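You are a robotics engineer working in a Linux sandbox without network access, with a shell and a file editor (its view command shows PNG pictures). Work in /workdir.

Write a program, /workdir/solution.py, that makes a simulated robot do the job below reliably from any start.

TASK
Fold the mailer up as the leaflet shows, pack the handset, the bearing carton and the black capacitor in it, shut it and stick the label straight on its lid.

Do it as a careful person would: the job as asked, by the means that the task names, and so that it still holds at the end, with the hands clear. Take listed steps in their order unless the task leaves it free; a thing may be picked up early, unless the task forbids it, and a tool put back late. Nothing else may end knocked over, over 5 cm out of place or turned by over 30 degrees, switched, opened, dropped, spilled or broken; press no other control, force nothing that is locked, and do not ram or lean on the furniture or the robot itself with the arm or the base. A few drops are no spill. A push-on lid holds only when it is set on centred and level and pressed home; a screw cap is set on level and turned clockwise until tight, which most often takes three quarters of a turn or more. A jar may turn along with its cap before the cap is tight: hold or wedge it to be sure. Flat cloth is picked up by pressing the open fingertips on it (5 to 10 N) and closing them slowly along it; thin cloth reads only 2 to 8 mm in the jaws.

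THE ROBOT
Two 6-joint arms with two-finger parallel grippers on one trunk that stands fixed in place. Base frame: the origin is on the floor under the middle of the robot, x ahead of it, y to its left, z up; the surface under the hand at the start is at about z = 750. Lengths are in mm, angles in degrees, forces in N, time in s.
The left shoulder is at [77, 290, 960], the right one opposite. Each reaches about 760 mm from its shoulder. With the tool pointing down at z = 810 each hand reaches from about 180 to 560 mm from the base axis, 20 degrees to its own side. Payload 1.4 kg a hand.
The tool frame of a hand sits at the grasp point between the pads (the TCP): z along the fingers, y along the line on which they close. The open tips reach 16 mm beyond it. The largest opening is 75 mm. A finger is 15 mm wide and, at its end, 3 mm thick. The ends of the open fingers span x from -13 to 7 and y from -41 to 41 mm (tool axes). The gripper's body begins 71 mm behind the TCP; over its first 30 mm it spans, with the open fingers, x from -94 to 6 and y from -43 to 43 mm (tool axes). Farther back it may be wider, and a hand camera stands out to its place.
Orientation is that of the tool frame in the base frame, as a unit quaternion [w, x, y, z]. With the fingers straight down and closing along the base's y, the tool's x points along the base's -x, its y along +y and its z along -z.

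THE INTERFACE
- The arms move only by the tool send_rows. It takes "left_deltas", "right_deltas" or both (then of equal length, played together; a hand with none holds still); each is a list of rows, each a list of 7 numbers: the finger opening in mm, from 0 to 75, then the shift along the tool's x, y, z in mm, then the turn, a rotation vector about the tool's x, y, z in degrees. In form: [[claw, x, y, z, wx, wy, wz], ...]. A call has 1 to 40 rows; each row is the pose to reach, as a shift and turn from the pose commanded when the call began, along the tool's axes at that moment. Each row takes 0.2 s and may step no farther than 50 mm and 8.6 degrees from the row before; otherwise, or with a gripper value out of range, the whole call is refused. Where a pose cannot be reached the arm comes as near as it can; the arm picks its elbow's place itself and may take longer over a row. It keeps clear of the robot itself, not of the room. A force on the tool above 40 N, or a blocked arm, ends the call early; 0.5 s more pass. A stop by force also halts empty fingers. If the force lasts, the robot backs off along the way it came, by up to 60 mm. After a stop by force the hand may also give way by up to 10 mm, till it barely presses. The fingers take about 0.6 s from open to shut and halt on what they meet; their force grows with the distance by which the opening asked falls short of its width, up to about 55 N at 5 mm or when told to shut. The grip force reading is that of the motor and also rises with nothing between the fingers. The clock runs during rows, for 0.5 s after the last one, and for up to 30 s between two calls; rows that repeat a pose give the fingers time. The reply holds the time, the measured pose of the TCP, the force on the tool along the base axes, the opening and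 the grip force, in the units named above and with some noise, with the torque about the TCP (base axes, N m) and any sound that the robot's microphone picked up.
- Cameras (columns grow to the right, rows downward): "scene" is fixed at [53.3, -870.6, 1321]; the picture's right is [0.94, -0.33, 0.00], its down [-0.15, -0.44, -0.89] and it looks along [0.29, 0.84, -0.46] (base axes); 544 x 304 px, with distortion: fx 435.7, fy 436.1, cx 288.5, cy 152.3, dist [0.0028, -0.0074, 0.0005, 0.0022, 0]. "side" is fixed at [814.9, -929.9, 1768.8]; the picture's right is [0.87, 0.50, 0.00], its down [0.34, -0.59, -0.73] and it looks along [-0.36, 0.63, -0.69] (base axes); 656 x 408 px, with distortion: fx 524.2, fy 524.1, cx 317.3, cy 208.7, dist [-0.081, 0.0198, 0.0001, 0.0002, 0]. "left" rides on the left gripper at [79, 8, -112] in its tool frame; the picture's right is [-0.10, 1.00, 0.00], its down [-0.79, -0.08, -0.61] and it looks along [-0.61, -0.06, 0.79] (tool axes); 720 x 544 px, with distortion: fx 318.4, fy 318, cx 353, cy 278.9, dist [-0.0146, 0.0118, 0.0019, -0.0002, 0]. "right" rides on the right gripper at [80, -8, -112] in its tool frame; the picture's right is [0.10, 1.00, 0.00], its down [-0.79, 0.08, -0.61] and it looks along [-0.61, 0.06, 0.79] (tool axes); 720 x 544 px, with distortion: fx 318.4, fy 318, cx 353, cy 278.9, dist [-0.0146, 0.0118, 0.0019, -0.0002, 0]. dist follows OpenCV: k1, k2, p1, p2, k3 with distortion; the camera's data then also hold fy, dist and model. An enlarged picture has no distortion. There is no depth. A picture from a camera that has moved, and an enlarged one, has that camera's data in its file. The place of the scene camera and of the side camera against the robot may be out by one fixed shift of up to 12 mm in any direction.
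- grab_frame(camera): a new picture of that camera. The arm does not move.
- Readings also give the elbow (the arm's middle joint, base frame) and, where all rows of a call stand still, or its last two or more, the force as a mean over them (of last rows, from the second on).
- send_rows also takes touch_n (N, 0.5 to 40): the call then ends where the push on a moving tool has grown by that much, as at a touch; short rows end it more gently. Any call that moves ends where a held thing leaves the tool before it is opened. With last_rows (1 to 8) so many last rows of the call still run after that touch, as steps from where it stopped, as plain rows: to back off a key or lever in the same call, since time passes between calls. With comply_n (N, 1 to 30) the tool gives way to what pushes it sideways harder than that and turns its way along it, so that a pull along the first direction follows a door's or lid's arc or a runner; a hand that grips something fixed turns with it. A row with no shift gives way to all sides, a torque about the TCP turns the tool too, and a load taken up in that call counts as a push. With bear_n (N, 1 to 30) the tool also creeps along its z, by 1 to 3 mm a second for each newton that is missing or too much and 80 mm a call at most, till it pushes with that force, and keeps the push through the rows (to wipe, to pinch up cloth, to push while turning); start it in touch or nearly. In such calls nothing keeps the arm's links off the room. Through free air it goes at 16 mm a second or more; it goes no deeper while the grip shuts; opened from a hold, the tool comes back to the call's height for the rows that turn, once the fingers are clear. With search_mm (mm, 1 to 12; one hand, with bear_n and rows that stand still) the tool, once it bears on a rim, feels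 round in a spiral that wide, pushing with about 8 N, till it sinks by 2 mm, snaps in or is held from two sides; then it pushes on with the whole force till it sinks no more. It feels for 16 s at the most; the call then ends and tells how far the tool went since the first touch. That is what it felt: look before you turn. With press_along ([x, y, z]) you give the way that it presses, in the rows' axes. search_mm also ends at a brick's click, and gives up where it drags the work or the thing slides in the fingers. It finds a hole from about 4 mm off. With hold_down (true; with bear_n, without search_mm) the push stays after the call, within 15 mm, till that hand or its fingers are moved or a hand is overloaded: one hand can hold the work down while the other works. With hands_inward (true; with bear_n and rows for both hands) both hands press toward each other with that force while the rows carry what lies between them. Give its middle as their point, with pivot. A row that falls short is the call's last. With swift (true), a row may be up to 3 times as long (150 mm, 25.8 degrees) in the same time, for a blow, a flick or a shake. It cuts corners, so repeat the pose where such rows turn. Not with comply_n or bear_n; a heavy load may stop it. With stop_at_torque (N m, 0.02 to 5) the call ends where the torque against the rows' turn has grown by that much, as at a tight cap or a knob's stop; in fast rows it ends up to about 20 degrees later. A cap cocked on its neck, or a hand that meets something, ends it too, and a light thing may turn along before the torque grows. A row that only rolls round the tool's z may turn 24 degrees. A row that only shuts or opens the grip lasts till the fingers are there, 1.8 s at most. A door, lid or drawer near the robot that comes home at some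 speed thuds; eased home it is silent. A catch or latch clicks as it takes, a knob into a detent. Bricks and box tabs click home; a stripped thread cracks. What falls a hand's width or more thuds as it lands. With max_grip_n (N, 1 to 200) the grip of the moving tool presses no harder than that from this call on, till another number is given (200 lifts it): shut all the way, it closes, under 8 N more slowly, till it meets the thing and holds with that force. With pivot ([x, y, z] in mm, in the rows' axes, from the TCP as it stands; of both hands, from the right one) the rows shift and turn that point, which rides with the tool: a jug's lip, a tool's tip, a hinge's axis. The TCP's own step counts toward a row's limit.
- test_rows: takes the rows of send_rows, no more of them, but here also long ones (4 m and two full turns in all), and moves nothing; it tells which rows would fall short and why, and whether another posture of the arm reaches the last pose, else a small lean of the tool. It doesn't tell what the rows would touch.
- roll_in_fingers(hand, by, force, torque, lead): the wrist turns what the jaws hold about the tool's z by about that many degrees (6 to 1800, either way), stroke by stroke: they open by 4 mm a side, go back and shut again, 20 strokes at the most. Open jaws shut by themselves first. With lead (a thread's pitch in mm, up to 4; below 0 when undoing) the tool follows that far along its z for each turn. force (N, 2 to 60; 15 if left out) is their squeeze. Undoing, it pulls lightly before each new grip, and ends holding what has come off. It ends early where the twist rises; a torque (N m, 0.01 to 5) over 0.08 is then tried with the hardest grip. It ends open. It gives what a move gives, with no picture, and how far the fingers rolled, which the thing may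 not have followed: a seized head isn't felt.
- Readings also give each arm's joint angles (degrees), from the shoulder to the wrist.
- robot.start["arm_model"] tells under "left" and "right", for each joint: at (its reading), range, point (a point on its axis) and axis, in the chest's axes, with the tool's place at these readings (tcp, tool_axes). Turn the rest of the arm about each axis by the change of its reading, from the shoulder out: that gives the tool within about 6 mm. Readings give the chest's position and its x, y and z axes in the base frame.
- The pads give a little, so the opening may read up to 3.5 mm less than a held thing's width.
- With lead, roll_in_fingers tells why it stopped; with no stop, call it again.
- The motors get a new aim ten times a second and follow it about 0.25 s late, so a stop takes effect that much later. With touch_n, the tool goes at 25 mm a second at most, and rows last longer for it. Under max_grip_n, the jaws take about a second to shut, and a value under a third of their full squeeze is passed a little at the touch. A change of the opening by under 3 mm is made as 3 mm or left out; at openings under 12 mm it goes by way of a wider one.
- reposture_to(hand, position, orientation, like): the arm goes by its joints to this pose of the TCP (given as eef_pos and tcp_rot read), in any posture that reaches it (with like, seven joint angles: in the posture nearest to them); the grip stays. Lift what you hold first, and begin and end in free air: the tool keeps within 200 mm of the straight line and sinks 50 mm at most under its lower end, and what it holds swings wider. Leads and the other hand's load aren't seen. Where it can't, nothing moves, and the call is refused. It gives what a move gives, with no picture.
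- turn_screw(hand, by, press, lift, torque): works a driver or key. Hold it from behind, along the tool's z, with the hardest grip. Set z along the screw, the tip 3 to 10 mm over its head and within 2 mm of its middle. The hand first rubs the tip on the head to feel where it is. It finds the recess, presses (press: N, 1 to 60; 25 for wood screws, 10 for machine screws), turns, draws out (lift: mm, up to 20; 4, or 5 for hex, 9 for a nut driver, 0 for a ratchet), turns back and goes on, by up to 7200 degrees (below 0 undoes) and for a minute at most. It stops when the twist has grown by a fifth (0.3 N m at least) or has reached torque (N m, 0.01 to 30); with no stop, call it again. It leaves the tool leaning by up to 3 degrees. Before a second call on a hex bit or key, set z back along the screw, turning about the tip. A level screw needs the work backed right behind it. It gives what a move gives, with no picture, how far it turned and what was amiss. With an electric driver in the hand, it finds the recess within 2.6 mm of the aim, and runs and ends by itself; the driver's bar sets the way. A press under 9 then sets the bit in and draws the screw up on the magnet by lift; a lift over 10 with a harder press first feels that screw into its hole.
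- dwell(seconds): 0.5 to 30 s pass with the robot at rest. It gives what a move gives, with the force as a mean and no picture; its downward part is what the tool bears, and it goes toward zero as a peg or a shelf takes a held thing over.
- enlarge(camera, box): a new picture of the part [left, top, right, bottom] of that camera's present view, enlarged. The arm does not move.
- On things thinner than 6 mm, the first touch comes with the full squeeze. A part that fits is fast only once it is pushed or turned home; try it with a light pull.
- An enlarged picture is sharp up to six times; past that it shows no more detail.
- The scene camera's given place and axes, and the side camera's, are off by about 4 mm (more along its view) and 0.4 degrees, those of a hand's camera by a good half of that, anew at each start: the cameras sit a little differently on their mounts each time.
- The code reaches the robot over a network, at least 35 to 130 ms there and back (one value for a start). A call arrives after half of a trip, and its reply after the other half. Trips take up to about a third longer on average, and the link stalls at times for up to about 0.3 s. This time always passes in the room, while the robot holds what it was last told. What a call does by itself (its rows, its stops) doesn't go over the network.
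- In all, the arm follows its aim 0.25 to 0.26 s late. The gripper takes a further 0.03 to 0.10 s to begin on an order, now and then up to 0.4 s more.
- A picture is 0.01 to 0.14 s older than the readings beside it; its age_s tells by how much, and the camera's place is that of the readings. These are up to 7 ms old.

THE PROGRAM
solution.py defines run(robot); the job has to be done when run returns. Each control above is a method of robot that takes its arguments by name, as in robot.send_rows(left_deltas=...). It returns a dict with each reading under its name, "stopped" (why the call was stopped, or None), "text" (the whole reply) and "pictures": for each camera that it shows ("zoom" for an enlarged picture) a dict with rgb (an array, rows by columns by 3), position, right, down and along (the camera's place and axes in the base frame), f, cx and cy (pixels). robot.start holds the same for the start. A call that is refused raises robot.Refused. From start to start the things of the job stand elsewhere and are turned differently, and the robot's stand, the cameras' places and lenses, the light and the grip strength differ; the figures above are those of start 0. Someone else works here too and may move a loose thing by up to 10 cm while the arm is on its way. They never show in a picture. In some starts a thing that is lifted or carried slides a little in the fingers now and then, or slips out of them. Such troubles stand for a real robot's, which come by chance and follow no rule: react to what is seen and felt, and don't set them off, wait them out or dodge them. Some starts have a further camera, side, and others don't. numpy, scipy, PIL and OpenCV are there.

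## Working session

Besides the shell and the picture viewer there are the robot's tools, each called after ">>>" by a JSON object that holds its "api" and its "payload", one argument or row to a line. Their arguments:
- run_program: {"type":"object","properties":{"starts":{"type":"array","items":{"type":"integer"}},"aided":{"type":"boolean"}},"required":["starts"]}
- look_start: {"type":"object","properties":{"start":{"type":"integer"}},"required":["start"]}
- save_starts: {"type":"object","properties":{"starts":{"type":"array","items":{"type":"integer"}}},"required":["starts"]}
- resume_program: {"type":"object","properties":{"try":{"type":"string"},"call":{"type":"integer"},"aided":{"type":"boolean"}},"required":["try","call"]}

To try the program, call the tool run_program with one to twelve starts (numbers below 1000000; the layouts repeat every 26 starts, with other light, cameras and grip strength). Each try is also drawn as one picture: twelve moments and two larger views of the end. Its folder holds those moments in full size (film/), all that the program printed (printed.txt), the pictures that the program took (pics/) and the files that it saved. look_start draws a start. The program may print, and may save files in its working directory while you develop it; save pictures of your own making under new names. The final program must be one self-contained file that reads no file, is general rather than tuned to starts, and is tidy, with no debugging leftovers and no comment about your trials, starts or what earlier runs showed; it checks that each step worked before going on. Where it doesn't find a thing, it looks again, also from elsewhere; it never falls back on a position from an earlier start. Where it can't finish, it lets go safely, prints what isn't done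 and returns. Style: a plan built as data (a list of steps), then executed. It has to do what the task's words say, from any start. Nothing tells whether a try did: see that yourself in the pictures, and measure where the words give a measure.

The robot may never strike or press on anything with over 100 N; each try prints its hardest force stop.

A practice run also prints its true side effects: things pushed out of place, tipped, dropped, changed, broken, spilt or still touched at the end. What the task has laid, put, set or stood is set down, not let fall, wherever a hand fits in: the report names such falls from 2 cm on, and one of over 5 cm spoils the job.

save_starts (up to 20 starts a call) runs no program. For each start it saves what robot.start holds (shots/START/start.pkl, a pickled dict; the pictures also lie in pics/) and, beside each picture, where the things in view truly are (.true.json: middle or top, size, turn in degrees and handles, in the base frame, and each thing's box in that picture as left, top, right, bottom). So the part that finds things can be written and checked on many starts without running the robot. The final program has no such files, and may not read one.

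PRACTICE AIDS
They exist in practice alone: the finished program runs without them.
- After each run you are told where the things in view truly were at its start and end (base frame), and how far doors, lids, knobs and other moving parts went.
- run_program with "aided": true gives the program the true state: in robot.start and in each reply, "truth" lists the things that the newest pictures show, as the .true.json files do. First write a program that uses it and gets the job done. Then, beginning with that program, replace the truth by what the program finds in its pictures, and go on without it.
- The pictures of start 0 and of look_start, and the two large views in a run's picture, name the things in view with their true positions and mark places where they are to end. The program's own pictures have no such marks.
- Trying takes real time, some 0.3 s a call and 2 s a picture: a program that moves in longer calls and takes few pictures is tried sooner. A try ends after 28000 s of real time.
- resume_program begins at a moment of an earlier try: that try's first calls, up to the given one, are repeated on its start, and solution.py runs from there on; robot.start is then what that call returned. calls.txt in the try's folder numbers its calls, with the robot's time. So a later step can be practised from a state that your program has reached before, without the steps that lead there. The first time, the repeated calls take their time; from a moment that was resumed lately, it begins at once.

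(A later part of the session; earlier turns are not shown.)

```bash
cd /workdir && cat sol/82_pack.py sol/84_shut.py sol/86_label.py sol/90_plan.py; cat exp/e23.py exp/lablib.py
```

```text
# ---------------------------------------------------------------------------- packing

PLACES = {'handset': pose((5, 1, 1)), 'black capacitor': pose((-5, 43, 3), rx(9)), 'bearing carton': pose((-4, -45, 1), rz(90))}
ITEM_GRIP = 11
OVER_WALL = 85


def plan_transfer(cell, name, places):
    """The left hand's poses above and at an item, and above and at one of the places."""
    (length, width, _), _ = ITEMS[name]
    turns = [pose(rotation=rz(angle)) for angle in range(0, 360, 90 if length == width else 180)]
    grips = list(product(range(-30, 41, 6), (0, -length / 6, length / 6)))
    options = [(cell.items[name] @ turn_ @ grip, place @ pose(rotation=rz(flip)) @ grip)
               for lean, shift in grips for grip in [standing((shift, 0, 4), aim(0, lean, 0))]
               for turn_, place, flip in product(turns, places, (0, 180))]
    penalties = np.repeat([abs(lean) / 20 + abs(shift) / 8 for lean, shift in grips], len(options) // len(grips))
    place = lambda option, k: raised(option[k // 2], OVER_WALL * (1 - k % 2))
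    return cell.choose('left', options, place, [cell.obstacles('left', without=(name,))] * 4,
                       [width + 30, width + 30, width, width + 4], penalties=penalties)


def around(point, radius):
    return lambda x, y: np.hypot(x - point[0], y - point[1]) < radius


def find_again(cell, name):
    """Look for an item from where the hand is, and else from above its surroundings."""
    last = cell.items[name][:2, 3]
    if not spot_item(cell, name, [cell.view('left')], around(last, 40)):
        spots = last + [(0, 0), (60, 80), (0, -100), (-60, 100), (100, 0)]
        if not any(spot_item(cell, name, views, on_board(cell)) for views in views_from_above(cell, 'left', spots)):
            raise Trouble(f'the {name} is not to be seen')
    return np.linalg.norm(cell.items[name][:2, 3] - last)


def pack(cell, name):
    """Set an item down in its place in the box."""
    arm, size, place = cell.arms['left'], ITEMS[name][0], cell.mailer.floor @ PLACES[name]
    poses = plan_transfer(cell, name, [place])
    for _ in range(4):
        cell.travel('left', poses[0], size[1] + 26)
        moved = find_again(cell, name)
        poses = plan_transfer(cell, name, [place])
        if moved < 12 and gap(arm.target(), poses[0])[1] < 20:
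            break
    cell.travel('left', raised(poses[1], 30))
    cell.glide('left', [raised(poses[1], 3)])
    cell.settle('left')
    cell.glide('left', [poses[1]])
    if abs(cell.grip('left', 0, ITEM_GRIP, 1.6) - size[1] + 1) > 4:
        raise Trouble(f'the {name} is not in the fingers')
    snap(cell, 'gripped', ('left',)); tipinfo(cell, 'left')
    arm.carries(solid_of(size, cell.items.pop(name)))
    cell.glide('left', [poses[0]], ZERO, 100)
    cell.travel('left', poses[2], speed=140)
    cell.settle('left', 2, 1)
    cell.glide('left', [raised(poses[3], 24)])
    cell.settle('left')
    cell.glide('left', [raised(poses[3], -3)], speed=30, wait=0.2)
    snap(cell, 'set down', ('left',)); tipinfo(cell, 'left')
    arm.load, cell.items[name] = (), place
    cell.grip('left', size[1] + 6)
    cell.glide('left', [poses[2]], ZERO, 90)
    cell.travel('left', cell.vantage('left', place[:3, 3], 260, heading=cell.mailer.yaw(), lean=10))
    ok = spot_item(cell, name, [cell.view('left')], around(place[:3, 3], 40), place[2, 3])
    print('   seen', ok, apply(inv(cell.mailer.floor), cell.items[name][:3, 3]))
# ---------------------------------------------------------------------------- shutting the lid

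LID_PARTS = {'back': 2, 'lid': 4, 'tuck': 4, 'left wing': 4, 'right wing': 4}
FLAPS = {'tuck': ((273, -38), 88, 72), 'left wing': ((180, 118), 94, 86), 'right wing': ((180, -118), 94, 86)}
FLAP_LEANS = (30, 45, 57, 70, 82)


def look_at_box(cell):
    for hand in HANDS:
        watch(cell, hand)
    cell.look(HANDS, {'front': 2} | LID_PARTS, (12, 12, 0.3, 0.2, 0.2, 6))


def hold_lid(cell, hand, panel):
    """Steady the upright lid, through its flat wing or by its folded tuck, and press the box onto the board."""
    s = SIGN[hand]
    if panel == 'tuck':
        bends = cell.mailer.angles['tuck'] - np.array([0, 8, 16])
        grip = pinch_poses(cell, hand, 'tuck', (253, 15 * s), [cell.mailer], 180 + s * np.arange(0, 51, 10), list(bends), opening=30)[1]
    else:
        bends = [95 - cell.mailer.angles['back']]
        grip = pinch_poses(cell, hand, 'lid', (180, 74 * s), [cell.mailer], -s * np.arange(90, 131, 10), bends, opening=40,
                           through=(panel,))[1]
        cell.mailer = cell.mailer.folded({'lid': bends[0]})
    pinch(cell, hand, grip, 36)
    cell.grip(hand, 0, 45)
    cell.glide(hand, [grip], -9 * UP)
    cell.look(HANDS, LID_PARTS, (3, 3, 1, 1, 1, 2))


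def fold_flap(cell, hand, flap):
    """Fold a flap of the lid over till it stays where it will go into the box."""
    spot, wanted, least = FLAPS[flap]
    end = overfold(wanted)
    for _ in range(3):
        sweep(cell, hand, flap, spot, end, wanted, leans=FLAP_LEANS)
        watch(cell, hand, 110)
        cell.look(HANDS, LID_PARTS | {flap: 12}, (3, 3, 1, 1, 1, 2))
        snap(cell, 'flap', ())
        if cell.mailer.angles[flap] > least:
            return
        end = min(172, end + (wanted - cell.mailer.angles[flap]) / 0.7)
    raise Trouble(f'the {flap} does not stay folded')


def release_lid(cell, hand):
    cell.glide(hand, [cell.arms[hand].target()], ZERO)
    let_go(cell, hand, 30, 85)
    watch(cell, hand, 110)
    cell.look(HANDS, LID_PARTS)


# lid, tuck (None: as it rests), pitch of the hand, opening (None: so that the front finger guides the tuck)
LOWERING = ((0, None, 0, 75), (16, None, 2, 75), (32, None, 8, 75), (48, None, 20, 72))
TUCKING = ((50, 113, 26, None), (57, 113, 26, None), (64, 111, 26, None), (68, 107, 26, None))
SHUTTING = ((70, 99, 24, 58), (80, 94, 14, 58), (90, 90, 6, 58))


def astride(cell, hand, steps, already=False):
    """The states, poses, openings and forces of jaws that have one fingertip on the lid and one before its tuck."""
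    box, s = cell.mailer, SIGN[hand]
    states = [box.folded({'lid': lid, 'back': 90, 'tuck': tuck or box.angles['tuck']}) for lid, tuck, _, _ in steps]
    rears = [state.point('lid', 201, 0, -CARD / 2) for state in states]
    ways = [box.floor[:3, :3] @ ry(-pitch) @ (-1, 0, 0) for _, _, pitch, _ in steps]
    normals = [state.poses['tuck'][:3, 2] for state in states]
    openings = [step[3] or (state.point('tuck', 240, 0, -CARD / 2) - rear) @ normal / (way @ normal)
                for step, state, rear, way, normal in zip(steps, states, rears, ways, normals)]

    def place(option, k):
        R = box.floor[:3, :3] @ ry(-steps[k][2]) @ rx(-s * option[0]) @ rz(option[1]) @ DOWN
        return pose(ways[k] * openings[k] / 2) @ at(rears[k], R, (-1, 0, 16))

    options = list(product(range(0, 46, 5), (90, -90)))
    scenes = [cell.obstacles(hand, state, ('lid', 'tuck')) for state in states]
    penalties = [gap(cell.arms[hand].target(), place(option, 0))[1] ** 2 if already else abs(option[0] - 30) / 2 for option in options]
    poses = cell.choose(hand, options, place, scenes, openings, penalties=np.array(penalties))
    forces = [state.poses['lid'][:3, 2] * crease_moment('lid', state.angles['lid'], 0) / 83 for state in states]
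    return states, poses, openings, forces


def plan_lowering(cell):
    """Which hand lowers the lid and how, and the poses of the other one, which keeps the box from sliding along."""
    for hand in sorted(HANDS, key=lambda hand: -SIGN[hand] * (cell.mailer.floor[1, 3] + 20)):
        with suppress(Trouble):
            plan = [part[:len(LOWERING)] for part in astride(cell, hand, LOWERING + TUCKING + SHUTTING)]
            return hand, plan, sweep_poses(cell, OTHER[hand], 'front', (-94, -8 * SIGN[hand]), plan[0][-1:], [ZERO], (45, 57, 70),
                                           beside=swept_by(cell, hand, plan[1], 75))
    raise Trouble('the hands have no room to lower the lid')


def lower_lid(cell):
    hand, (states, poses, _, forces), stop = plan_lowering(cell)
    other = OTHER[hand]
    cell.travel(other, stop[0], 0)
    cell.glide(other, stop[1:])
    cell.settle(other)
    before = pose(cell.mailer.point('lid', 228, 0, -8) - states[0].point('lid', 228, 0)) @ poses[0]
    cell.travel(hand, backed(before, 45), 75)
    cell.glide(hand, [before])
    cell.settle(hand, 2, 1)
    cell.drive({hand: cell.path_through(hand, poses, forces),
                other: cell.path_through(other, stop[-1:], 1.5 * cell.mailer.floor[:3, 0])}, 50)
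    cell.mailer = states[-1]
    snap(cell, 'lowered', ('side',)); tipinfo(cell, hand); tipinfo(cell, other)
    cell.glide(other, stop[1::-1], ZERO)
    watch(cell, other, 70)
    cell.look(HANDS, LID_PARTS | {'lid': 8})


def shut_lid(cell):
    """Lower the lid with one finger while the other steers the tuck in behind the front wall."""
    hand = min(HANDS, key=lambda hand: np.linalg.norm(cell.arms[hand].tip() - cell.mailer.point('lid', 228, 0)))
    other = OTHER[hand]
    states, poses, openings, forces = astride(cell, hand, TUCKING + SHUTTING, True)
    for k, state in enumerate(states):
        insist(cell, hand, poses[k], forces[k], 40, opening=openings[k])
        cell.mailer = state
        snap(cell, 'shut %d' % k, (other,)); tipinfo(cell, hand)
    for force in (6, 12, 20):
        cell.glide(hand, poses[-1:], -force * UP, 30, wait=0.6)
        snap(cell, 'press %d' % force, (other,)); tipinfo(cell, hand)
    lift_off(cell, hand, 60)
    cell.wait(2)
    watch(cell, hand)
    snap(cell, 'end', HANDS)
# ---------------------------------------------------------------------------- the label

LABEL_ON_LID = (173.5, -19)


def label_place(cell):
    """Where the label is to lie, turned as on its feeder."""
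    return pose(cell.mailer.point('lid', *LABEL_ON_LID, -CARD / 2), rz(cell.mailer.yaw()))


def plan_labelling(cell):
    """The right hand's poses before, at and above the label's free edge, and above and on the lid."""
    options = [at((-38, y, 0), rz(heading) @ ry(pitch) @ [[0, 0, 1], [flip, 0, 0], [0, flip, 0]])
               for heading in range(0, 91, 15) for pitch in (8, 14, 20) for flip in (1, -1) for y in (0, -15, -30)]
    place = label_place(cell)
    frames = [cell.label, cell.label, raised(cell.label, 50), raised(place, 62), raised(place, 11)]
    scenes = [cell.obstacles('right', without=('other hand',) + ('label',) * (k > 0)) for k in range(5)]
    penalties = np.array([abs(T[1, 2]) * 10 + abs(apply(T, TIP)[1]) / 5 + abs(T[2, 2] + 0.24) * 30 for T in options])
    return cell.choose('right', options, lambda grip, k: backed(frames[k] @ grip, 35 * (k == 0)), scenes, [25, 25, 0, 0, 10],
                       penalties=penalties)
# ---------------------------------------------------------------------------- the plan

PLAN = [
    ('find the blank', find_mailer),
    ('calibrate the arms', calibrate_arms),
    ('find the items and the label', survey),
    ('slide the blank to the edge', slide_to_edge),
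    ('tip the blank', tip_blank),
    ('take the wing', take_wing),
    ('bend the front wall', bend_front_wall),
    ('carry the blank', carry_blank),
    ('bend the back wall', bend_back_wall),
    ('raise the back wall', raise_back_wall),
    ('raise the front wall', raise_front_wall),
    ('hold the box', hold_box, 'right'),
    ('fold the left back ear in', fold_ear, 'left', 'back'),
    ('fold the left front ear in', fold_ear, 'left', 'front'),
    ('square the back wall', square_back_wall, 'left'),
    ('roll the left wall in', roll_side, 'left'),
    ('let go of the box', release_box, 'right'),
    ('hold the box', hold_box, 'left'),
    ('shift the box', shift_box),
    ('fold the right back ear in', fold_ear, 'right', 'back'),
    ('fold the right front ear in', fold_ear, 'right', 'front'),
    ('roll the right wall in', roll_side, 'right'),
    ('let go of the box', release_box, 'left'),
    ('clear the way', park, 'right'),
    *((f'pack the {name}', pack, name) for name in PLACES),
    ('look at the box', look_at_box),
    ('hold the lid', hold_lid, 'left', 'left wing'),
    ('fold the tuck in', fold_flap, 'right', 'tuck'),
    ('fold the right wing in', fold_flap, 'right', 'right wing'),
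    ('let go of the lid', release_lid, 'left'),
    ('hold the lid', hold_lid, 'right', 'tuck'),
    ('fold the left wing in', fold_flap, 'left', 'left wing'),
    ('let go of the lid', release_lid, 'right'),
    ('lower the lid', lower_lid),
    ('shut the lid', shut_lid),
]
Y = -35
def tab(pitch, heading, flip, y=Y):
    return about((-16.7, 0, 0), ry(pitch)) @ at((-35, y, 0), rz(heading) @ [[0, 0, 1], [flip, 0, 0], [0, flip, 0]])
H, F = 30, 1
def chk(cell, T):
    q = cell.arms['right'].readings_for(T); assert joint_margin(q) > 1, q
    return T
def take(cell):
    A = cell.label @ tab(40, H, F)
    cell.travel('right', chk(cell, pose((-30, 0, -12)) @ A), 30)
    cell.settle('right', 2, 1)
    cell.glide('right', [pose((0, 0, -10)) @ A, A], speed=40)
    cell.grip('right', 0, 25, 1.0)
    lab(cell, 'shut', ('side',), off=(15, 0, -10))
    insist(cell, 'right', pose((12, 0, 45)) @ A, ZERO, 25)
    lab(cell, 'peeled', ('side',), off=(35, 20, -10))
    insist(cell, 'right', pose((0, 0, 80)) @ A, ZERO, 60)
    lab(cell, 'hang', ('side', 'right'), off=(35, 20, -30))
    P = label_place(cell); print('place', P[:3, 3], yaw_of(P))
    cell.label = None
    cell.travel('left', cell.vantage('left', P[:3, 3], 280, heading=cell.mailer.yaw() - 90, lean=50))
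    cell.glide('right', [chk(cell, raised(P, 80) @ tab(40, H, F))], ZERO, 100)
    cell.settle('right')
    lab(cell, 'over', ('left', 'side', 'right'), off=(35, 20, -40))
def lay(cell):
    P = label_place(cell); B = P @ tab(40, H, F)
    for a in (50, 40, 30, 20, 10, 2):
        d = P[:3, :3] @ (66.7 * (1 - np.cos(np.radians(min(a, 40)))), 0, 66.7 * np.sin(np.radians(a)))
        insist(cell, 'right', pose(d) @ B, ZERO, 30, wait=0.2)
        lab(cell, 'a%d' % a, ('left',), off=(35, 20, -20))
    cell.wait(2)
    insist(cell, 'right', pose((0, 8, 2)) @ B, ZERO, 30, wait=0.2)
    lab(cell, 'side8', ('left', 'side'), off=(35, 20, -20)); report(cell)
PLAN[37:] = [('x', None), ('take', take), ('lay', lay)]

def zoom(cell, cam, point, half, name):
    if cam in HANDS:
        p = cell.robot.grab_frame(camera=cam)['pictures'][cam]
        u = View(p, cell.arms[cam].camera()).project(np.array([point]))[0]
        u = np.clip(u, (half, half*.75), np.subtract((720,544), (half, half*.75))).astype(int)
        im = p['rgb'][u[1]-int(half*.75):u[1]+int(half*.75), u[0]-half:u[0]+half]
    else:
        v = View(cell.fixed[cam]); u = v.project(np.array([point]))[0]; size=v.size
        u = np.clip(u, (half, half*.75), np.subtract(size, (half, half*.75)))
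        box = [float(x) for x in (u[0]-half, u[1]-half*.75, u[0]+half, u[1]+half*.75)]
        im = cell.robot.enlarge(camera=cam, box=box)['pictures']['zoom']['rgb']
    cv2.imwrite('z%04d_%s.png' % (cell.robot.n, name), im[:, :, ::-1])
def lab(cell, tag, cams=('left', 'side'), off=(30, 10, -10), hand='right'):
    p = cell.arms[hand].tip() + off
    for c in cams:
        zoom(cell, c, p, {'left': 130, 'right': 200, 'scene': 75, 'side': 60}[c], tag)
    W = cell.to_world; s = '  %-8s' % tag
    for t in cell.robot.truth:
        if 'label' in t['name']: s += ' %s %s y%.0f t%s %s|' % (t['name'][-6:], apply(W, t['centre']), t['yaw'] + yaw_of(W), t['tilt'], t.get('foot_top_z'))
    a = cell.arms[hand]; print(s, 'tip', a.tip(), 'miss', cell.miss(hand), a.force, a.width)
```

```bash
cd /workdir && cat sol/40_vision.py
```

```text
# ---------------------------------------------------------------------------- pictures

BOARD_TINT = np.array([-0.29, 0.07])    # log(red / green), log(green / blue)
MAP_X, MAP_Y = (60, 900), (-620, 620)


def camera_pose(picture):
    axes = np.array([picture['right'], picture['down'], picture['along']]).T
    return pose(picture['position'], Rotation.from_matrix(axes).as_matrix())


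class View:
    """A picture, its camera, and which pixels show card, board, white, blue and black."""

    def __init__(self, picture, camera=None, doubt=(1.0, 0.2)):
        self.camera = camera_pose(picture) if camera is None else camera
        self.doubt = doubt
        self.focal = np.array([picture['f'], picture.get('fy', picture['f'])])
        self.centre = np.array([picture['cx'], picture['cy']])
        self.lens = picture.get('dist', np.zeros(5))
        self.rgb = cv2.GaussianBlur(picture['rgb'].astype(np.float32), (0, 0), 0.7)
        self.size = np.array(self.rgb.shape[1::-1])
        self.clear = np.ones(self.rgb.shape[:2], np.uint8)
        logs = np.log(self.rgb + 4)
        tint = logs[..., :2] - logs[..., 1:]
        bright = self.rgb[..., 1]
        green = (tint[..., 0] < -0.18) & (abs(tint[..., 1] - BOARD_TINT[1]) < 0.17) & (bright > 50)
        level = 108.0
        if green.mean() > 0.02:
            tint -= np.median(tint[green], axis=0) - BOARD_TINT
            level = np.median(bright[green])
        a, b = tint[..., 0], tint[..., 1]
        self.card = (a + b > 0.22) & (a > 0) & (bright > 0.4 * level)
        self.board = (a < -0.15) & (abs(b - BOARD_TINT[1]) < 0.2) & (bright > 0.35 * level)
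        self.white = (abs(a) < 0.13) & (abs(a + b) < 0.2) & (bright > 1.35 * level)
        self.blue = b < -0.2
        self.thing = ~self.board & ~self.card
        self.dark = (bright < 0.8 * level) & self.thing & ~self.blue

    def project(self, points):
        """Pixels of points in the base frame; far off the picture for what is out of sight."""
        local = apply(inv(self.camera), points)
        x, y = (local[..., :2] / np.maximum(local[..., 2:], 5)).clip(-2, 2).T
        k1, k2, p1, p2 = self.lens[:4]
        r2 = x * x + y * y
        radial = 1 + k1 * r2 + k2 * r2 * r2
        bent = np.array([x * radial + 2 * p1 * x * y + p2 * (r2 + 2 * x * x),
                         y * radial + p1 * (r2 + 2 * y * y) + 2 * p2 * x * y]).T
        return bent * self.focal + self.centre

    def sample(self, image, pixels):
        return map_coordinates(image, [pixels[..., 1], pixels[..., 0]], order=1, output=np.float32)

    def sees(self, points):
        return self.sample(self.clear, self.project(points)) > 0.99

    def hide(self, solids):
        """Leave out what these convex solids cover."""
        for solid in solids:
            if apply(inv(self.camera), solid)[:, 2].min() > 12:
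                hull = cv2.convexHull(self.project(solid).round().astype(np.int32))
                cv2.fillConvexPoly(self.clear, hull, 0)
                cv2.polylines(self.clear, [hull], True, 0, 5)

    def plan(self, image, z, step):
        """An image laid onto a level plane; rows run along x and columns along y."""
        xs, ys = np.arange(*MAP_X, step), np.arange(*MAP_Y, step)
        grid = np.stack([*np.meshgrid(xs, ys, indexing='ij'), np.full((len(xs), len(ys)), z)], -1)
        pixels = self.project(grid.reshape(-1, 3)).reshape(len(xs), len(ys), 2).astype(np.float32)
        return cv2.remap(image.astype(np.float32) * self.clear, pixels, None, cv2.INTER_LINEAR)


def find_blank(views, yaws, step=5):
    """The rough place of the flat blank, from matching its shape to what looks like card."""
    evidence = sum(v.plan(v.card * 1.0 - v.board, BOARD_Z, step) for v in views).clip(-1, 1)
    half = 330 // step
    best = (-np.inf, None)
    for yaw in yaws:
        shape = np.zeros((2 * half + 1, 2 * half + 1), np.uint8)
        for outline in OUTLINES.values():
            cells = (outline @ rz(yaw).T)[:, 1::-1] / step + half
            cv2.fillPoly(shape, [cells.round().astype(np.int32)], 1)
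        template = 2.0 * shape - cv2.dilate(shape, np.ones((9, 9)))
        scores = cv2.filter2D(evidence, -1, template.astype(np.float32), borderType=cv2.BORDER_CONSTANT) / shape.sum()
        i, j = np.unravel_index(scores.argmax(), scores.shape)
        if scores[i, j] > best[0]:
            best = (scores[i, j], lying(MAP_X[0] + i * step, MAP_Y[0] + j * step, yaw))
    return best[1] if best[0] > 0.2 else None


def expected_edges(view, mailer):
    """The mailer's edges that a view should show: points, pixels, outward normals, panel, card behind."""
    eye = view.camera[:3, 3]
    points, beyond, panels = [], [], []
    for k, (name, T) in enumerate(mailer.poses.items()):
        local, outward = panel_edges(name)
        facing = unit(apply(inv(T), eye) - local.mean(0))[2]
        if abs(facing) > 0.1:
            local = local + UP * np.sign(facing) * CARD / 2
            points.append(apply(T, local))
            beyond.append(apply(T, local + 3.5 * outward))
            panels.append(np.full(len(local), k))
    points, beyond, panels = np.vstack(points), np.vstack(beyond), np.concatenate(panels)
    keep = view.sees(points)
    points, beyond, panels = points[keep], beyond[keep], panels[keep]
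    index = np.arange(len(points))
    faces = np.array([T[:3, 2] for T in mailer.poses.values()])
    shares = mailer.hits(eye, points)
    shares[panels, index] = np.inf
    behind = mailer.hits(eye, beyond)
    backed = np.isfinite(behind.min(0))
    alike = abs((faces[behind.argmin(0)] * faces[panels]).sum(1)) > 0.9
    keep = (shares.min(0) > 0.992) & ~(backed & alike)
    pixels = view.project(points)
    along = view.project(points + np.cross(beyond - points, faces[panels]) / 3.5) - pixels
    normals = along[:, ::-1] * (1, -1) / (np.linalg.norm(along, axis=1)[:, None] + 1e-9)
    normals *= np.sign(((view.project(beyond) - pixels) * normals).sum(1))[:, None]
    return [part[keep] for part in (points, pixels, normals, panels, backed)]


def edge_strengths(view, pixels, normals, backed, offsets):
    """How much each spot along each normal looks like the edge of a panel."""
    spots = pixels[:, None] + offsets[None, :, None] * normals[:, None]
    ahead = normals[:, None] * 0.75
    jump = [view.sample(view.rgb[..., c], spots + ahead) - view.sample(view.rgb[..., c], spots - ahead) for c in range(3)]
    inner = view.sample(view.card, spots - 4 * ahead) > 0.5
    outer = view.sample(view.card, spots + 4 * ahead) > 0.5
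    clear = view.sample(view.clear, spots + 4 * ahead) > 0.99
    return np.linalg.norm(jump, axis=0) * (inner & clear & (outer == backed[:, None]))


def fit_mailer(views, mailer, floor_doubt, angle_doubt, radii=(12, 8, 5, 3, 3)):
    """Fit the mailer and the cameras to the edges in the views.

    floor_doubt is (shift x, y, z, turn x, y, z); angle_doubt names the creases that may have moved.
    Returns the mailer, what doubt is left for each of those creases, and the share of edges found.
    """
    names = list(angle_doubt)
    doubt = np.r_[floor_doubt, [angle_doubt[n] for n in names], np.repeat([v.doubt for v in views], 3, axis=1).ravel()]
    moves = np.array([[n in lineage(panel) for n in names] for panel in PANELS], float)
    total = np.zeros(len(doubt))
    for radius in radii:
        rows, misses, weights = [], [], []
        for k, view in enumerate(views):
            points, pixels, normals, panels, backed = expected_edges(view, mailer)
            offsets = np.arange(-radius, radius + 0.1, 0.5)
            strength = edge_strengths(view, pixels, normals, backed, offsets)
            peak = (np.minimum(strength, 40 + 0.2 * strength) * (1 - 0.4 * (offsets / radius) ** 2)).argmax(1)
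            peak = peak.clip(1, len(offsets) - 2)
            before, top, after = (strength[np.arange(len(peak)), peak + d] for d in (-1, 0, 1))
            misses.append(offsets[peak] + (0.25 * (before - after) / np.minimum(before - 2 * top + after, -1e-3)).clip(-0.5, 0.5))
            weights.append((top > 9) * np.where(backed, 0.5, 1.0))
            pull = np.array([((view.project(points + d) - pixels) * normals).sum(1) for d in np.eye(3)]).T
            twist = lambda centre: np.radians(np.cross(points - centre, pull))
            row = np.zeros((len(points), len(doubt)))
            row[:, :6] = np.c_[pull, twist(mailer.floor[:3, 3])]
            for i, name in enumerate(names):
                centre, axis = mailer.hinge(name)
                row[:, 6 + i] = twist(centre) @ axis * moves[panels, i]
            first = 6 + len(names) + 6 * k
            row[:, first:first + 6] = -np.c_[pull, twist(view.camera[:3, 3])]
            rows.append(row)
        rows, misses, weights = np.vstack(rows), np.concatenate(misses), np.concatenate(weights)
        step = np.zeros(len(doubt))
        for scale in np.geomspace(radius, radius / 5, 6):
            weighted = rows.T * weights / (1 + ((rows @ step - misses) / scale) ** 2) / max(1, radius / 4) ** 2
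            certainty = weighted @ rows + np.diag(doubt ** -2.0)
            step = np.linalg.solve(certainty, weighted @ misses - total / doubt ** 2)
        total += step
        mailer = mailer.moved(pose(step[:3]) @ about(mailer.floor[:3, 3], turn(step[3:6])))
        mailer = mailer.folded({n: mailer.angles[n] + d for n, d in zip(names, step[6:])})
        for view, d in zip(views, step[6 + len(names):].reshape(-1, 6)):
            view.camera = pose(d[:3]) @ about(view.camera[:3, 3], turn(d[3:])) @ view.camera
    found = (weights > 0) & (abs(rows @ step - misses) < 1.5)
    left = np.sqrt(np.diag(np.linalg.inv(certainty)))[6:]
    return mailer, dict(zip(names, left)), found.sum() / max(len(found), 100)


def silhouette_score(view, mailer, step=4):
    """Pixels of card less pixels of other things that the mailer would cover."""
    cover = np.zeros(view.clear[::step, ::step].shape, np.uint8)
    pixels = view.project(np.vstack([apply(T, OUTLINES[name]) for name, T in mailer.poses.items()]))
    ends = np.cumsum([len(outline) for outline in OUTLINES.values()])
    for polygon in np.split((pixels * 8 / step).astype(np.int32), ends[:-1]):
        cv2.fillPoly(cover, [polygon], 1, shift=3)
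    card, clear = view.card[::step, ::step], view.clear[::step, ::step]
    size = (np.linalg.norm(view.camera[:3, 3] - mailer.floor[:3, 3]) / view.focal[0]) ** 2
    return size * np.sum((2.0 * card - 1)[(cover & clear) > 0])


def track_mailer(views, mailer, floor_doubt, angle_doubt):
    """Fit the mailer roughly by its silhouette and then finely by its edges."""
    names = list(angle_doubt)
    doubt = np.r_[floor_doubt, [angle_doubt[n] for n in names]]
    loose = np.flatnonzero(doubt > 1)

    def changed(values):
        step = np.zeros(len(doubt))
        step[loose] = values
        moved = mailer.moved(pose(step[:3]) @ about(mailer.floor[:3, 3], turn(step[3:6])))
        return moved.folded({n: mailer.angles[n] + d for n, d in zip(names, step[6:])})

    def score(values):
        guess = changed(values)
        return sum(silhouette_score(view, guess) for view in views) - 2 * np.sum((values / doubt[loose]) ** 2)

    start = np.zeros(len(loose))
    for k in np.flatnonzero((loose >= 6) & (doubt[loose] >= 10)):
        start = max((start + share * doubt[loose[k]] * np.eye(len(loose))[k] for share in np.arange(-5, 2.1, 0.5)), key=score)
    rough = changed(climb(score, start, doubt[loose], 3)[0])
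    return fit_mailer(views, rough, floor_doubt, angle_doubt)


def fingertip_shift(views, arm):
    """How far the camera sits from its nominal mount, by where it shows the open fingertips."""
    view = views[0]
    brightest = np.max([v.rgb[..., 1] for v in views], axis=0)
    tips = np.array([(5, -arm.width / 2 - 1.9, 16), (5, arm.width / 2 + 1.9, 16)])
    expect = lambda shift: view.project(apply(view.camera @ inv(pose(shift) @ arm.mount), tips))
    seen = []
    for u, v in expect(np.zeros(3)).round().astype(int):
        window = brightest[v - 25:v + 25, u - 25:u + 25]
        ground = np.median(window[:8])
        dark = ((ground - window) / (ground - 40)).clip(0, 1)
        dark[dark < 0.25] = 0
        widths = dark.sum(1)
        row = np.argmax(widths > 2.5)
        if ground < 130 or row == 0:
            return None
        below = dark[row + 1:row + 4].sum(0)
        seen.append((u - 25 + below @ np.arange(50) / below.sum(),
                     v - 25 + row - (widths[row] - 2.5) / (widths[row] - widths[row - 1])))
    fit = least_squares(lambda shift: (expect(shift) - seen).ravel(), np.zeros(3))
    return fit.x if abs(fit.fun).max() < 1.2 and abs(fit.x).max() < 9 else None


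ARM_DOUBT = np.array([1, 1, 1, 3, 3, 3, 10, 10, 10, 0.7, 0.7, 2.5, 2.5, 2.5, 0.25, 0.25, 0.25])


def calibrate(arms, sightings, shifts, blank):
    """Fit the arms' errors and the blank's place to where the hand cameras saw themselves."""
    sightings = [(arms[hand], q, sag(hand, q), seen) for hand, q, seen in sightings]

    def misfit(x):
        floor = lying(*x[:3])
        out = [x[3:] / np.tile(ARM_DOUBT, 2)]
        for arm, errors in zip(arms.values(), x[3:].reshape(2, -1)):
            arm.errors = errors
            if shifts.get(arm.hand) is not None:
                out.append((errors[11:14] - shifts[arm.hand]) / 0.4)
        for arm, q, bend, seen in sightings:
            e = arm.errors
            camera = arm.foot() @ forward(arm.hand, q + e[:6] + bend) @ pose(e[11:14]) @ arm.mount
            off = inv(camera @ pose(rotation=turn(e[14:]))) @ floor @ seen
            out += [off[:3, 3] / 0.8, np.degrees((off - off.T)[[2, 0, 1], [1, 2, 0]]) / 2 / 0.15]
        return np.concatenate(out)

    start = np.r_[blank[:2, 3], yaw_of(blank), arms['left'].errors, arms['right'].errors]
    x = least_squares(misfit, start, loss='soft_l1', f_scale=2, max_nfev=25).x
    return lying(*x[:3]), np.median(abs(misfit(x)[34:]))


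ITEMS = {'handset': ((88, 36, 17), 'white'), 'bearing carton': ((44, 44, 17), 'blue'),
         'black capacitor': ((55, 30, 18), 'dark')}
LABEL, LABEL_Z = 100.0, BOARD_Z + 75
FEEDER = ((-27, 93), (-59, 59), (-75, -0.5))    # as seen from the label's middle
BOARD_DEPTH = 440


def solid_of(size, T):
    """The corners of a block that stands on this pose."""
    return apply(T, corners((-size[0] / 2, size[0] / 2), (-size[1] / 2, size[1] / 2), (0, size[2])))


def match_block(views, colour, size, T):
    """How well the outline of a block parts its colour from the rest, from 0 to 1."""
    scores = []
    for view in views:
        hull = cv2.convexHull(view.project(solid_of(size, T)).astype(np.float32))[:, 0]
        sides = np.roll(hull, -1, 0) - hull
        lengths = np.linalg.norm(sides, axis=1) + 1e-6
        outward = sides[:, ::-1] * (1, -1) / lengths[:, None]
        spots = hull[:, None, None] + np.linspace(0.1, 0.9, 9)[:, None, None] * sides[:, None, None]
        across = np.array([0.7, 1.5, 3, 5])[:, None] * outward[:, None, None]
        image = getattr(view, colour)
        clear = view.sample(view.clear, spots + across) * view.sample(view.clear, spots - across)
        contrast = (view.sample(image, spots - across) - view.sample(image, spots + across)) * clear
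        scores.append([(contrast.mean((1, 2)) @ lengths) / lengths.sum(), (clear.mean((1, 2)) @ lengths) / lengths.sum()])
    contrast, seen = np.sum(scores, axis=0)
    return contrast / max(seen, 0.8)


def find_block(views, colour, size, z, allowed, step=2):
    """The pose of a block of one colour that stands at height z, and how well it matches."""
    outline = 'thing' if size[2] else colour
    seen = np.maximum(sum(v.plan(v.clear, z + 0.7 * size[2], step) for v in views), 1)
    shape, tone = (sum(v.plan(getattr(v, kind), z + 0.7 * size[2], step) for v in views) / seen for kind in (outline, colour))
    mask = cv2.morphologyEx((shape > 0.6).astype(np.uint8), cv2.MORPH_OPEN, np.ones((2, 2)))
    best = (None, 0.0)
    for image in (mask, cv2.morphologyEx((tone > 0.4).astype(np.uint8), cv2.MORPH_CLOSE, np.ones((5, 5)))):
        for contour in cv2.findContours(image, cv2.RETR_EXTERNAL, cv2.CHAIN_APPROX_SIMPLE)[0]:
            (column, row), _, _ = cv2.minAreaRect(contour)
            x, y = MAP_X[0] + row * step, MAP_Y[0] + column * step
            if not (0.4 < cv2.contourArea(contour) * step ** 2 / (size[0] * size[1]) < 2.5 and allowed(x, y)):
                continue
            if tone[cv2.drawContours(np.zeros_like(image), [contour], 0, 1, -1) > 0].mean() > 0.3:
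                place = lambda p: pose((p[0], p[1], z), rz(p[2]))
                score = lambda p: match_block(views, outline, size, place(p))
                found, value = climb(score, max(((x, y, yaw) for yaw in range(-90, 90, 10)), key=score), (4, 4, 6), 5)
                if value > best[1]:
                    best = (place(found), value)
    return best


def find_board_edge(views, y):
    """The x of the board's near edge around y."""
    found = []
    for view in views:
        board, clear = view.plan(view.board, BOARD_Z, 1.5), view.plan(view.clear & ~view.card, BOARD_Z, 1.5)
        columns = slice(int((y - 300 - MAP_Y[0]) / 1.5), int((y + 300 - MAP_Y[0]) / 1.5))
        board, clear = board[:, columns], clear[:, columns]
        rise = cv2.filter2D(board, -1, np.r_[-np.ones(6), 0, np.ones(6)][:, None]) / 6
        rise *= cv2.erode(clear, np.ones((13, 1))) > 0.99
        rise *= np.cumsum(board, axis=0) < 8
        found += [row for row, value in zip(rise.argmax(0), rise.max(0)) if value > 0.8]
    return MAP_X[0] + 1.5 * (np.median(found) + 0.5) if len(found) > 40 else None
```

```bash
cd /workdir && cat dev/harness.py dev/dry.py dev/dry2.py mk.py
```

```text
# ======== dev harness
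import pickle, time, traceback, glob, os
np.set_printoptions(precision=1, suppress=True, linewidth=220)
class Spy:
    def __init__(s, robot, n=0):
        s._r=robot; s.start=robot.start; s.Refused=robot.Refused; s.n=n; s.truth=robot.start.get('truth'); s.clock=0; s.pic=None; s.log=[]
    def __getattr__(s, name):
        f=getattr(s._r,name)
        def call(**k):
            r=f(**k); s.n+=1
            if r.get('truth') is not None: s.truth=r['truth']
            s.clock=r.get('clock',s.clock)
            if r.get('pictures'): s.pic=list(r['pictures'].values())[0]
            for key in r:
                if 'sound' in key or 'heard' in key: print('   SOUND',s.n,key,r[key])
            if name=='send_rows':
                t=r['text'].split('clock')[0].strip()
                if t or r['stopped']: print('   TEXT',s.n,r['stopped'],t[:400])
                if 'out of reach' in r['text']: print('   REACH',s.n,r['text'][r['text'].index('out of reach')-11:][:200].split('\n')[0])
                s.log.append((s.n,{a:b for a,b in r.items() if a not in('pictures',)}))
            return r
        return call
def state_of(cell):
    d=dict(cell.__dict__); d.pop('robot'); d['arms']={h:dict(a.__dict__) for h,a in cell.arms.items()}
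    d['mailer']=None if cell.mailer is None else (cell.mailer.floor,cell.mailer.angles); return d
def restore(cell,d):
    d=dict(d); arms={}; d.setdefault('clicks',0)
    for h,a in d['arms'].items(): arms[h]=Arm(h); arms[h].__dict__.update(a)
    d['arms']=arms; d['mailer']=d['mailer'] and Mailer(*d['mailer']); cell.__dict__.update(d)
TNAME={'front wall':'front','back wall':'back','lid':'lid','tuck flap':'tuck'}
def true_state(cell):
    fl=None; ang={}
    for t in cell.robot.truth or []:
        n=t['name']
        if n=='mailer': fl=(np.array(t['centre']),t['yaw']+90,t['tilt'])
        elif n.startswith('mailer ') and 'now' in t:
            k=n[7:]; k=TNAME.get(k,k).replace(' outer wall',' outer').replace(' inner wall',' inner').replace(' wall top',' top').replace(' lid wing',' wing'); ang[k]=t['now']
    return fl,ang
def short(n): return ''.join(w[0] for w in n.split()).upper() if ' ' in n else n
def report(cell,tag=''):
    m=cell.mailer; fl,ang=true_state(cell); s='   [%d t%.0f %s]'%(cell.robot.n,cell.robot.clock,tag)
    if m is not None:
        s+=' M %s yaw %.1f'%(m.floor[:3,3],m.yaw())
        if fl is not None:
            W=getattr(cell,'to_world',np.eye(4)); s+=' (true %s %.0f tilt %s)'%(apply(W,fl[0]),wrap(fl[1]+yaw_of(W)),fl[2])
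        s+=' '+' '.join('%s %.0f/%s'%(short(n),m.angles.get(n,-999),'%.0f'%ang[n] if n in ang else '?') for n in list(CREASES)+[k for k in ang if k not in CREASES] if (abs(m.angles.get(n,9))>2.5 or abs(ang.get(n,0))>2.5) and not (m.angles['left inner']>45 and m.angles['right inner']>45 and not cell.items.get('handset',np.eye(4))[2,3]<762.5 and n.split()[-1] in ('ear','outer','top','inner')))
    print(s)
def tipinfo(cell,h,tag=''):
    a=cell.arms[h]; print('   [%d %s] %s tip(m) %s miss %s F %s w %.1f'%(cell.robot.n,tag,h[0],apply(inv(cell.mailer.floor),a.tip()),cell.miss(h),a.force,a.width))
_view=Cell.view
def spy_view(cell,camera):
    v=_view(cell,camera)
    if isinstance(cell.robot,Spy):
        st=state_of(cell); st.pop('fixed')
        pickle.dump(dict(pic=cell.robot.pic,camera=v.camera,clear=np.packbits(v.clear),name=camera,state=st,truth=cell.robot.truth),open('v%04d.pkl'%cell.robot.n,'wb'))
    return v
Cell.view=spy_view
def snap(cell,tag='',cams=('scene','side')):
    for c in cams:
        if c in HANDS or c in cell.fixed: cell.view(c)
    report(cell,tag)
def run(robot):
    k0=0
    if RESUME:
        run_,k0=RESUME; ck=pickle.load(open(glob.glob('/workdir/runs/%s_*/ck%02d.pkl'%(run_,k0))[0],'rb'))
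        cell=Cell.__new__(Cell); restore(cell,ck['state']); cell.robot=Spy(robot,ck['n'])
    else: cell=Cell(Spy(robot))
    for k,(what,action,*args) in list(enumerate(PLAN))[k0:STOP]:
        t=time.time(); c=time.process_time(); print('== %d %s (call %d)'%(k,what,cell.robot.n))
        try: action(cell,*args)
        except Exception as e:
            print('FAILED',repr(e)); print(''.join(traceback.format_exc().splitlines(True)[-9:-1:2]))
            try: snap(cell,'fail',('scene','side','left','right'))
            except Exception as e: print(repr(e))
            break
        finally: pickle.dump(cell.robot.log,open('log.pkl','wb'))
        if action is calibrate_arms:
            fl,_=true_state(cell)
            if fl is not None: cell.to_world=cell.mailer.floor@inv(lying(fl[0][0],fl[0][1],fl[1]))
        report(cell,'real %.0f cpu %.0f'%(time.time()-t,time.process_time()-c))
        pickle.dump(dict(state=state_of(cell),n=cell.robot.n),open('ck%02d.pkl'%(k+1),'wb'))
# dry.py first_step last_step layouts...   kinematic dry run without physics or pictures
exec(open('/workdir/dev/lib.py').read())
class Fake:
    n=0; clock=0; truth=None
    def __init__(s,st): s.start=st; s.T={h:rpose(st,h) for h in HANDS}; s.w={h:75 for h in HANDS}
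    def reply(s):
        r={'stopped':None,'text':'','heard':'click'}
        for h in HANDS:
            q=Rotation.from_matrix(s.T[h][:3,:3]).as_quat(); r[h+'_eef_pos']=s.T[h][:3,3]; r[h+'_tcp_rot']=q[[3,0,1,2]]; r[h+'_gripper_width']=s.w[h]; r[h+'_ft_force']=[0,0,0]
        return r
    def test_rows(s,**k): return {'text':'every row'}
    def dwell(s,seconds): s.clock+=seconds; return s.reply()
    def send_rows(s,**k):
        s.n+=1
        for h in HANDS:
            if h+'_deltas' in k:
                rows=k[h+'_deltas']; P=[np.eye(4)]+[pose(d[1:4],turn(d[4:7])) for d in rows]
                g=np.array([gap(a,b) for a,b in zip(P,P[1:])]); assert (g.max(0)<(50,8.6)).all(),g
                s.T[h]=s.T[h]@P[-1]; s.w[h]=rows[-1][0]; n=len(rows)
        s.clock+=.2*n+.7
        return s.reply()
def fake_cell(s):
    T=things(s); c=Cell(Fake(start(s))); M=T['mailer']; c.mailer=Mailer(lying(*M['centre'][:2],M['yaw']+90)); L=T['label']['centre']
    c.label=pose(L); c.edge=L[0]-178.; c.unseen=np.zeros((0,3))
    c.items={n:pose((*T[n]['centre'][:2],BOARD_Z),rz(T[n]['yaw']+(90 if n=='handset' else 0))) for n in ITEMS}
    for h in ('right','left'): park(c,h)
    return c
Cell.look=lambda s,cams,ad=None,floor_doubt=None,**k:{n:0 for n in ad or {}}
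snap=tipinfo=lambda *a,**k:0
Cell.view=lambda s,c:None
spot_item=spot_label=lambda *a,**k:True
_grip=Cell.grip
def grip(s,hand,opening,force=200,wait=0.6):
    w=_grip(s,hand,opening,force,wait)
    if force==ITEM_GRIP: return ITEMS[min(s.items,key=lambda n:np.linalg.norm(s.items[n][:3,3]-s.arms[hand].tip()))][0][1]-1
    return max(w,1.5)
Cell.grip=grip
Cell.miss=lambda s,h:np.zeros(3)
def describe(T,M=None):
    z=T[:3,2]; lean=np.degrees(np.arccos(-z[2])); hd=np.degrees(np.arctan2(z[1],z[0])) if lean>1 else 0
    return 'h%.0f l%.0f s%.0f'%(hd,lean,yaw_of(pose(rotation=aim(hd,lean,0).T@T[:3,:3]))*-1)
_choose=Cell.choose; SHOTS=[]
def choose(s,hand,options,place,scenes,opening=0,change=None,penalties=0.,forces=None,steady=2):
    k=dict(change=change,penalties=penalties,forces=forces,steady=steady)
    a=s.arms[hand]; O=np.broadcast_to(opening,len(scenes))
    try: P=_choose(s,hand,options,place,scenes,opening,**k)
    except Trouble:
        if VERBOSE:
            pen=np.broadcast_to(k.get('penalties',0.),(len(scenes),len(options)))
            for j,c in enumerate(scenes):
                Ts=[T for i,o in enumerate(options) if np.isfinite(pen[j,i]) for T in [place(o,j)] if T is not None]
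                R=[(s.room(hand,q,c,O[j],True),joint_margin(q),T) for T in Ts for q in [a.readings_for(T)] if joint_margin(q)>3]; R.sort(key=lambda r:-r[0])
                print('      scene',j,'allowed',len(Ts),'reach',len(R),'room',sum(r[0]>3 for r in R),['%s r%.0f m%.0f'%(describe(r[2]),r[0],r[1]) for r in R[:4]])
        raise
    if VERBOSE:
        print('    ',hand[0],' | '.join('%s r%.0f m%.0f'%(describe(T),s.room(hand,a.readings_for(T),c,o,True),joint_margin(a.readings_for(T))) for T,c,o in zip(P,scenes,O)))
    SHOTS.append([(hand,T,c,o) for T,c,o in zip(P,scenes,O)])
    return P
Cell.choose=choose
def draw(c,hand,T,cloud,opening,eye=(-500,-600,600),centre=None,W=500,f=1100):
    a=c.arms[hand]; centre=c.mailer.floor[:3,3]+(0,0,70) if centre is None else centre; z=-unit(eye); x=unit(np.cross(z,UP)); C=pose(centre+eye,np.array([x,np.cross(z,x),z]).T)
    v=View.__new__(View); v.camera=C; v.focal=np.array([f,f]); v.centre=np.array([W/2,W*.4]); v.lens=np.zeros(5); im=np.full((int(W*.8),W,3),255,np.uint8)
    for P,col in ((SHELF,(200,200,200)),(cloud,(40,110,190)),(spaced((c.edge,-500,762),(c.edge,500,762),4),(0,160,0))):
        for u in v.project(P): cv2.circle(im,(int(u[0]),int(u[1])),1,col,-1)
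    for part in a.shape(opening).parts: cv2.polylines(im,[cv2.convexHull(v.project(apply(T,part)).astype(np.int32))],True,(0,0,0),1)
    cv2.polylines(im,[v.project(np.array([F[:3,3] for F in a.frames(a.readings_for(T))[:5]])).astype(np.int32)],False,(200,0,0),2)
    return im
VERBOSE=False
def dry(s,k0,k1,prepare=None):
    t=time.time(); os.makedirs('/workdir/dev/st',exist_ok=True)
    if k0>3:
        f='/workdir/dev/st/%d_%d.pkl'%(s,k0)
        if not os.path.exists(f): print(s,'no state'); return
        c=Cell.__new__(Cell); st,clock=pickle.load(open(f,'rb')); restore(c,st); c.robot=Fake(start(s)); c.robot.clock=clock
        c.robot.T={h:a.command for h,a in c.arms.items()}; c.robot.w={h:a.width for h,a in c.arms.items()}
    else: c=fake_cell(s)
    if prepare: prepare(c)
    for k,(what,action,*args) in list(enumerate(PLAN))[k0:k1+1]:
        if VERBOSE: print('  ',k,what)
        try: action(c,*args)
        except Trouble as e:
            print(s,'FAILED',k,what,e,[f.name for f in traceback.extract_tb(e.__traceback__)][1:],c.mailer.floor[:2,3],round(c.mailer.yaw()),flush=True)
            for f in glob.glob('/workdir/dev/st/%d_*.pkl'%s):
                if int(f[:-4].split('_')[-1])>k: os.remove(f)
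            return c
        pickle.dump((state_of(c),c.robot.clock),open('/workdir/dev/st/%d_%d.pkl'%(s,k+1),'wb'))
    print(s,'ok t%.0f cpu %.0f'%(c.robot.clock,time.time()-t),c.mailer.floor[:3,3],round(c.mailer.yaw()),flush=True); return c
if __name__=='__main__':
    L=[int(a) for a in sys.argv[3:]] or range(26); VERBOSE=len(L)<4
    for s in L: dry(s,int(sys.argv[1]),int(sys.argv[2]))
# dry2.py run ck last [extra.py]: kinematic dry run from a checkpoint
import sys
args=sys.argv[1:]; __name__='x'
exec(open('/workdir/dev/dry.py').read())
for f in args[3:]: exec(open(f).read())
VERBOSE=True
c=load_cell(args[0],int(args[1])); c.robot=Fake(start(4)); c.robot.T={h:a.command for h,a in c.arms.items()}; c.robot.w={h:a.width for h,a in c.arms.items()}
for k,(what,action,*a) in list(enumerate(PLAN))[int(args[1]):int(args[2])+1]:
    t=time.time(); print('  ',k,what)
    try: action(c,*a)
    except Trouble as e:
        print('FAILED',k,what,e,[f.name for f in traceback.extract_tb(e.__traceback__)][1:]); break
    print('      cpu %.0f t %.0f'%(time.time()-t,c.robot.clock))
"""mk.py [final] [stop=K] [from=RUN:K] [extra.py ...] -> solution.py"""
import sys,glob,pickle
a=sys.argv[1:]; out='\n\n'.join(open(f).read() for f in sorted(glob.glob('/workdir/sol/*.py')))
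if 'final' not in a:
    o=dict(x.split('=') for x in a if '=' in x); R=None
    if 'from' in o:
        r,k=o['from'].split(':'); R=(r,int(k)); f=glob.glob('/workdir/runs/%s_*/ck%02d.pkl'%R)[0]
        print('resume try',f.split('/')[-2],'call',pickle.load(open(f,'rb'))['n'])
    out+=open('/workdir/dev/harness.py').read()+'\nRESUME=%r\nSTOP=%s\n'%(R,o.get('stop'))
    for x in a:
        if x.endswith('.py'): out+=open(x).read()
compile(out,'s','exec'); open('/workdir/solution.py','w').write(out)
```

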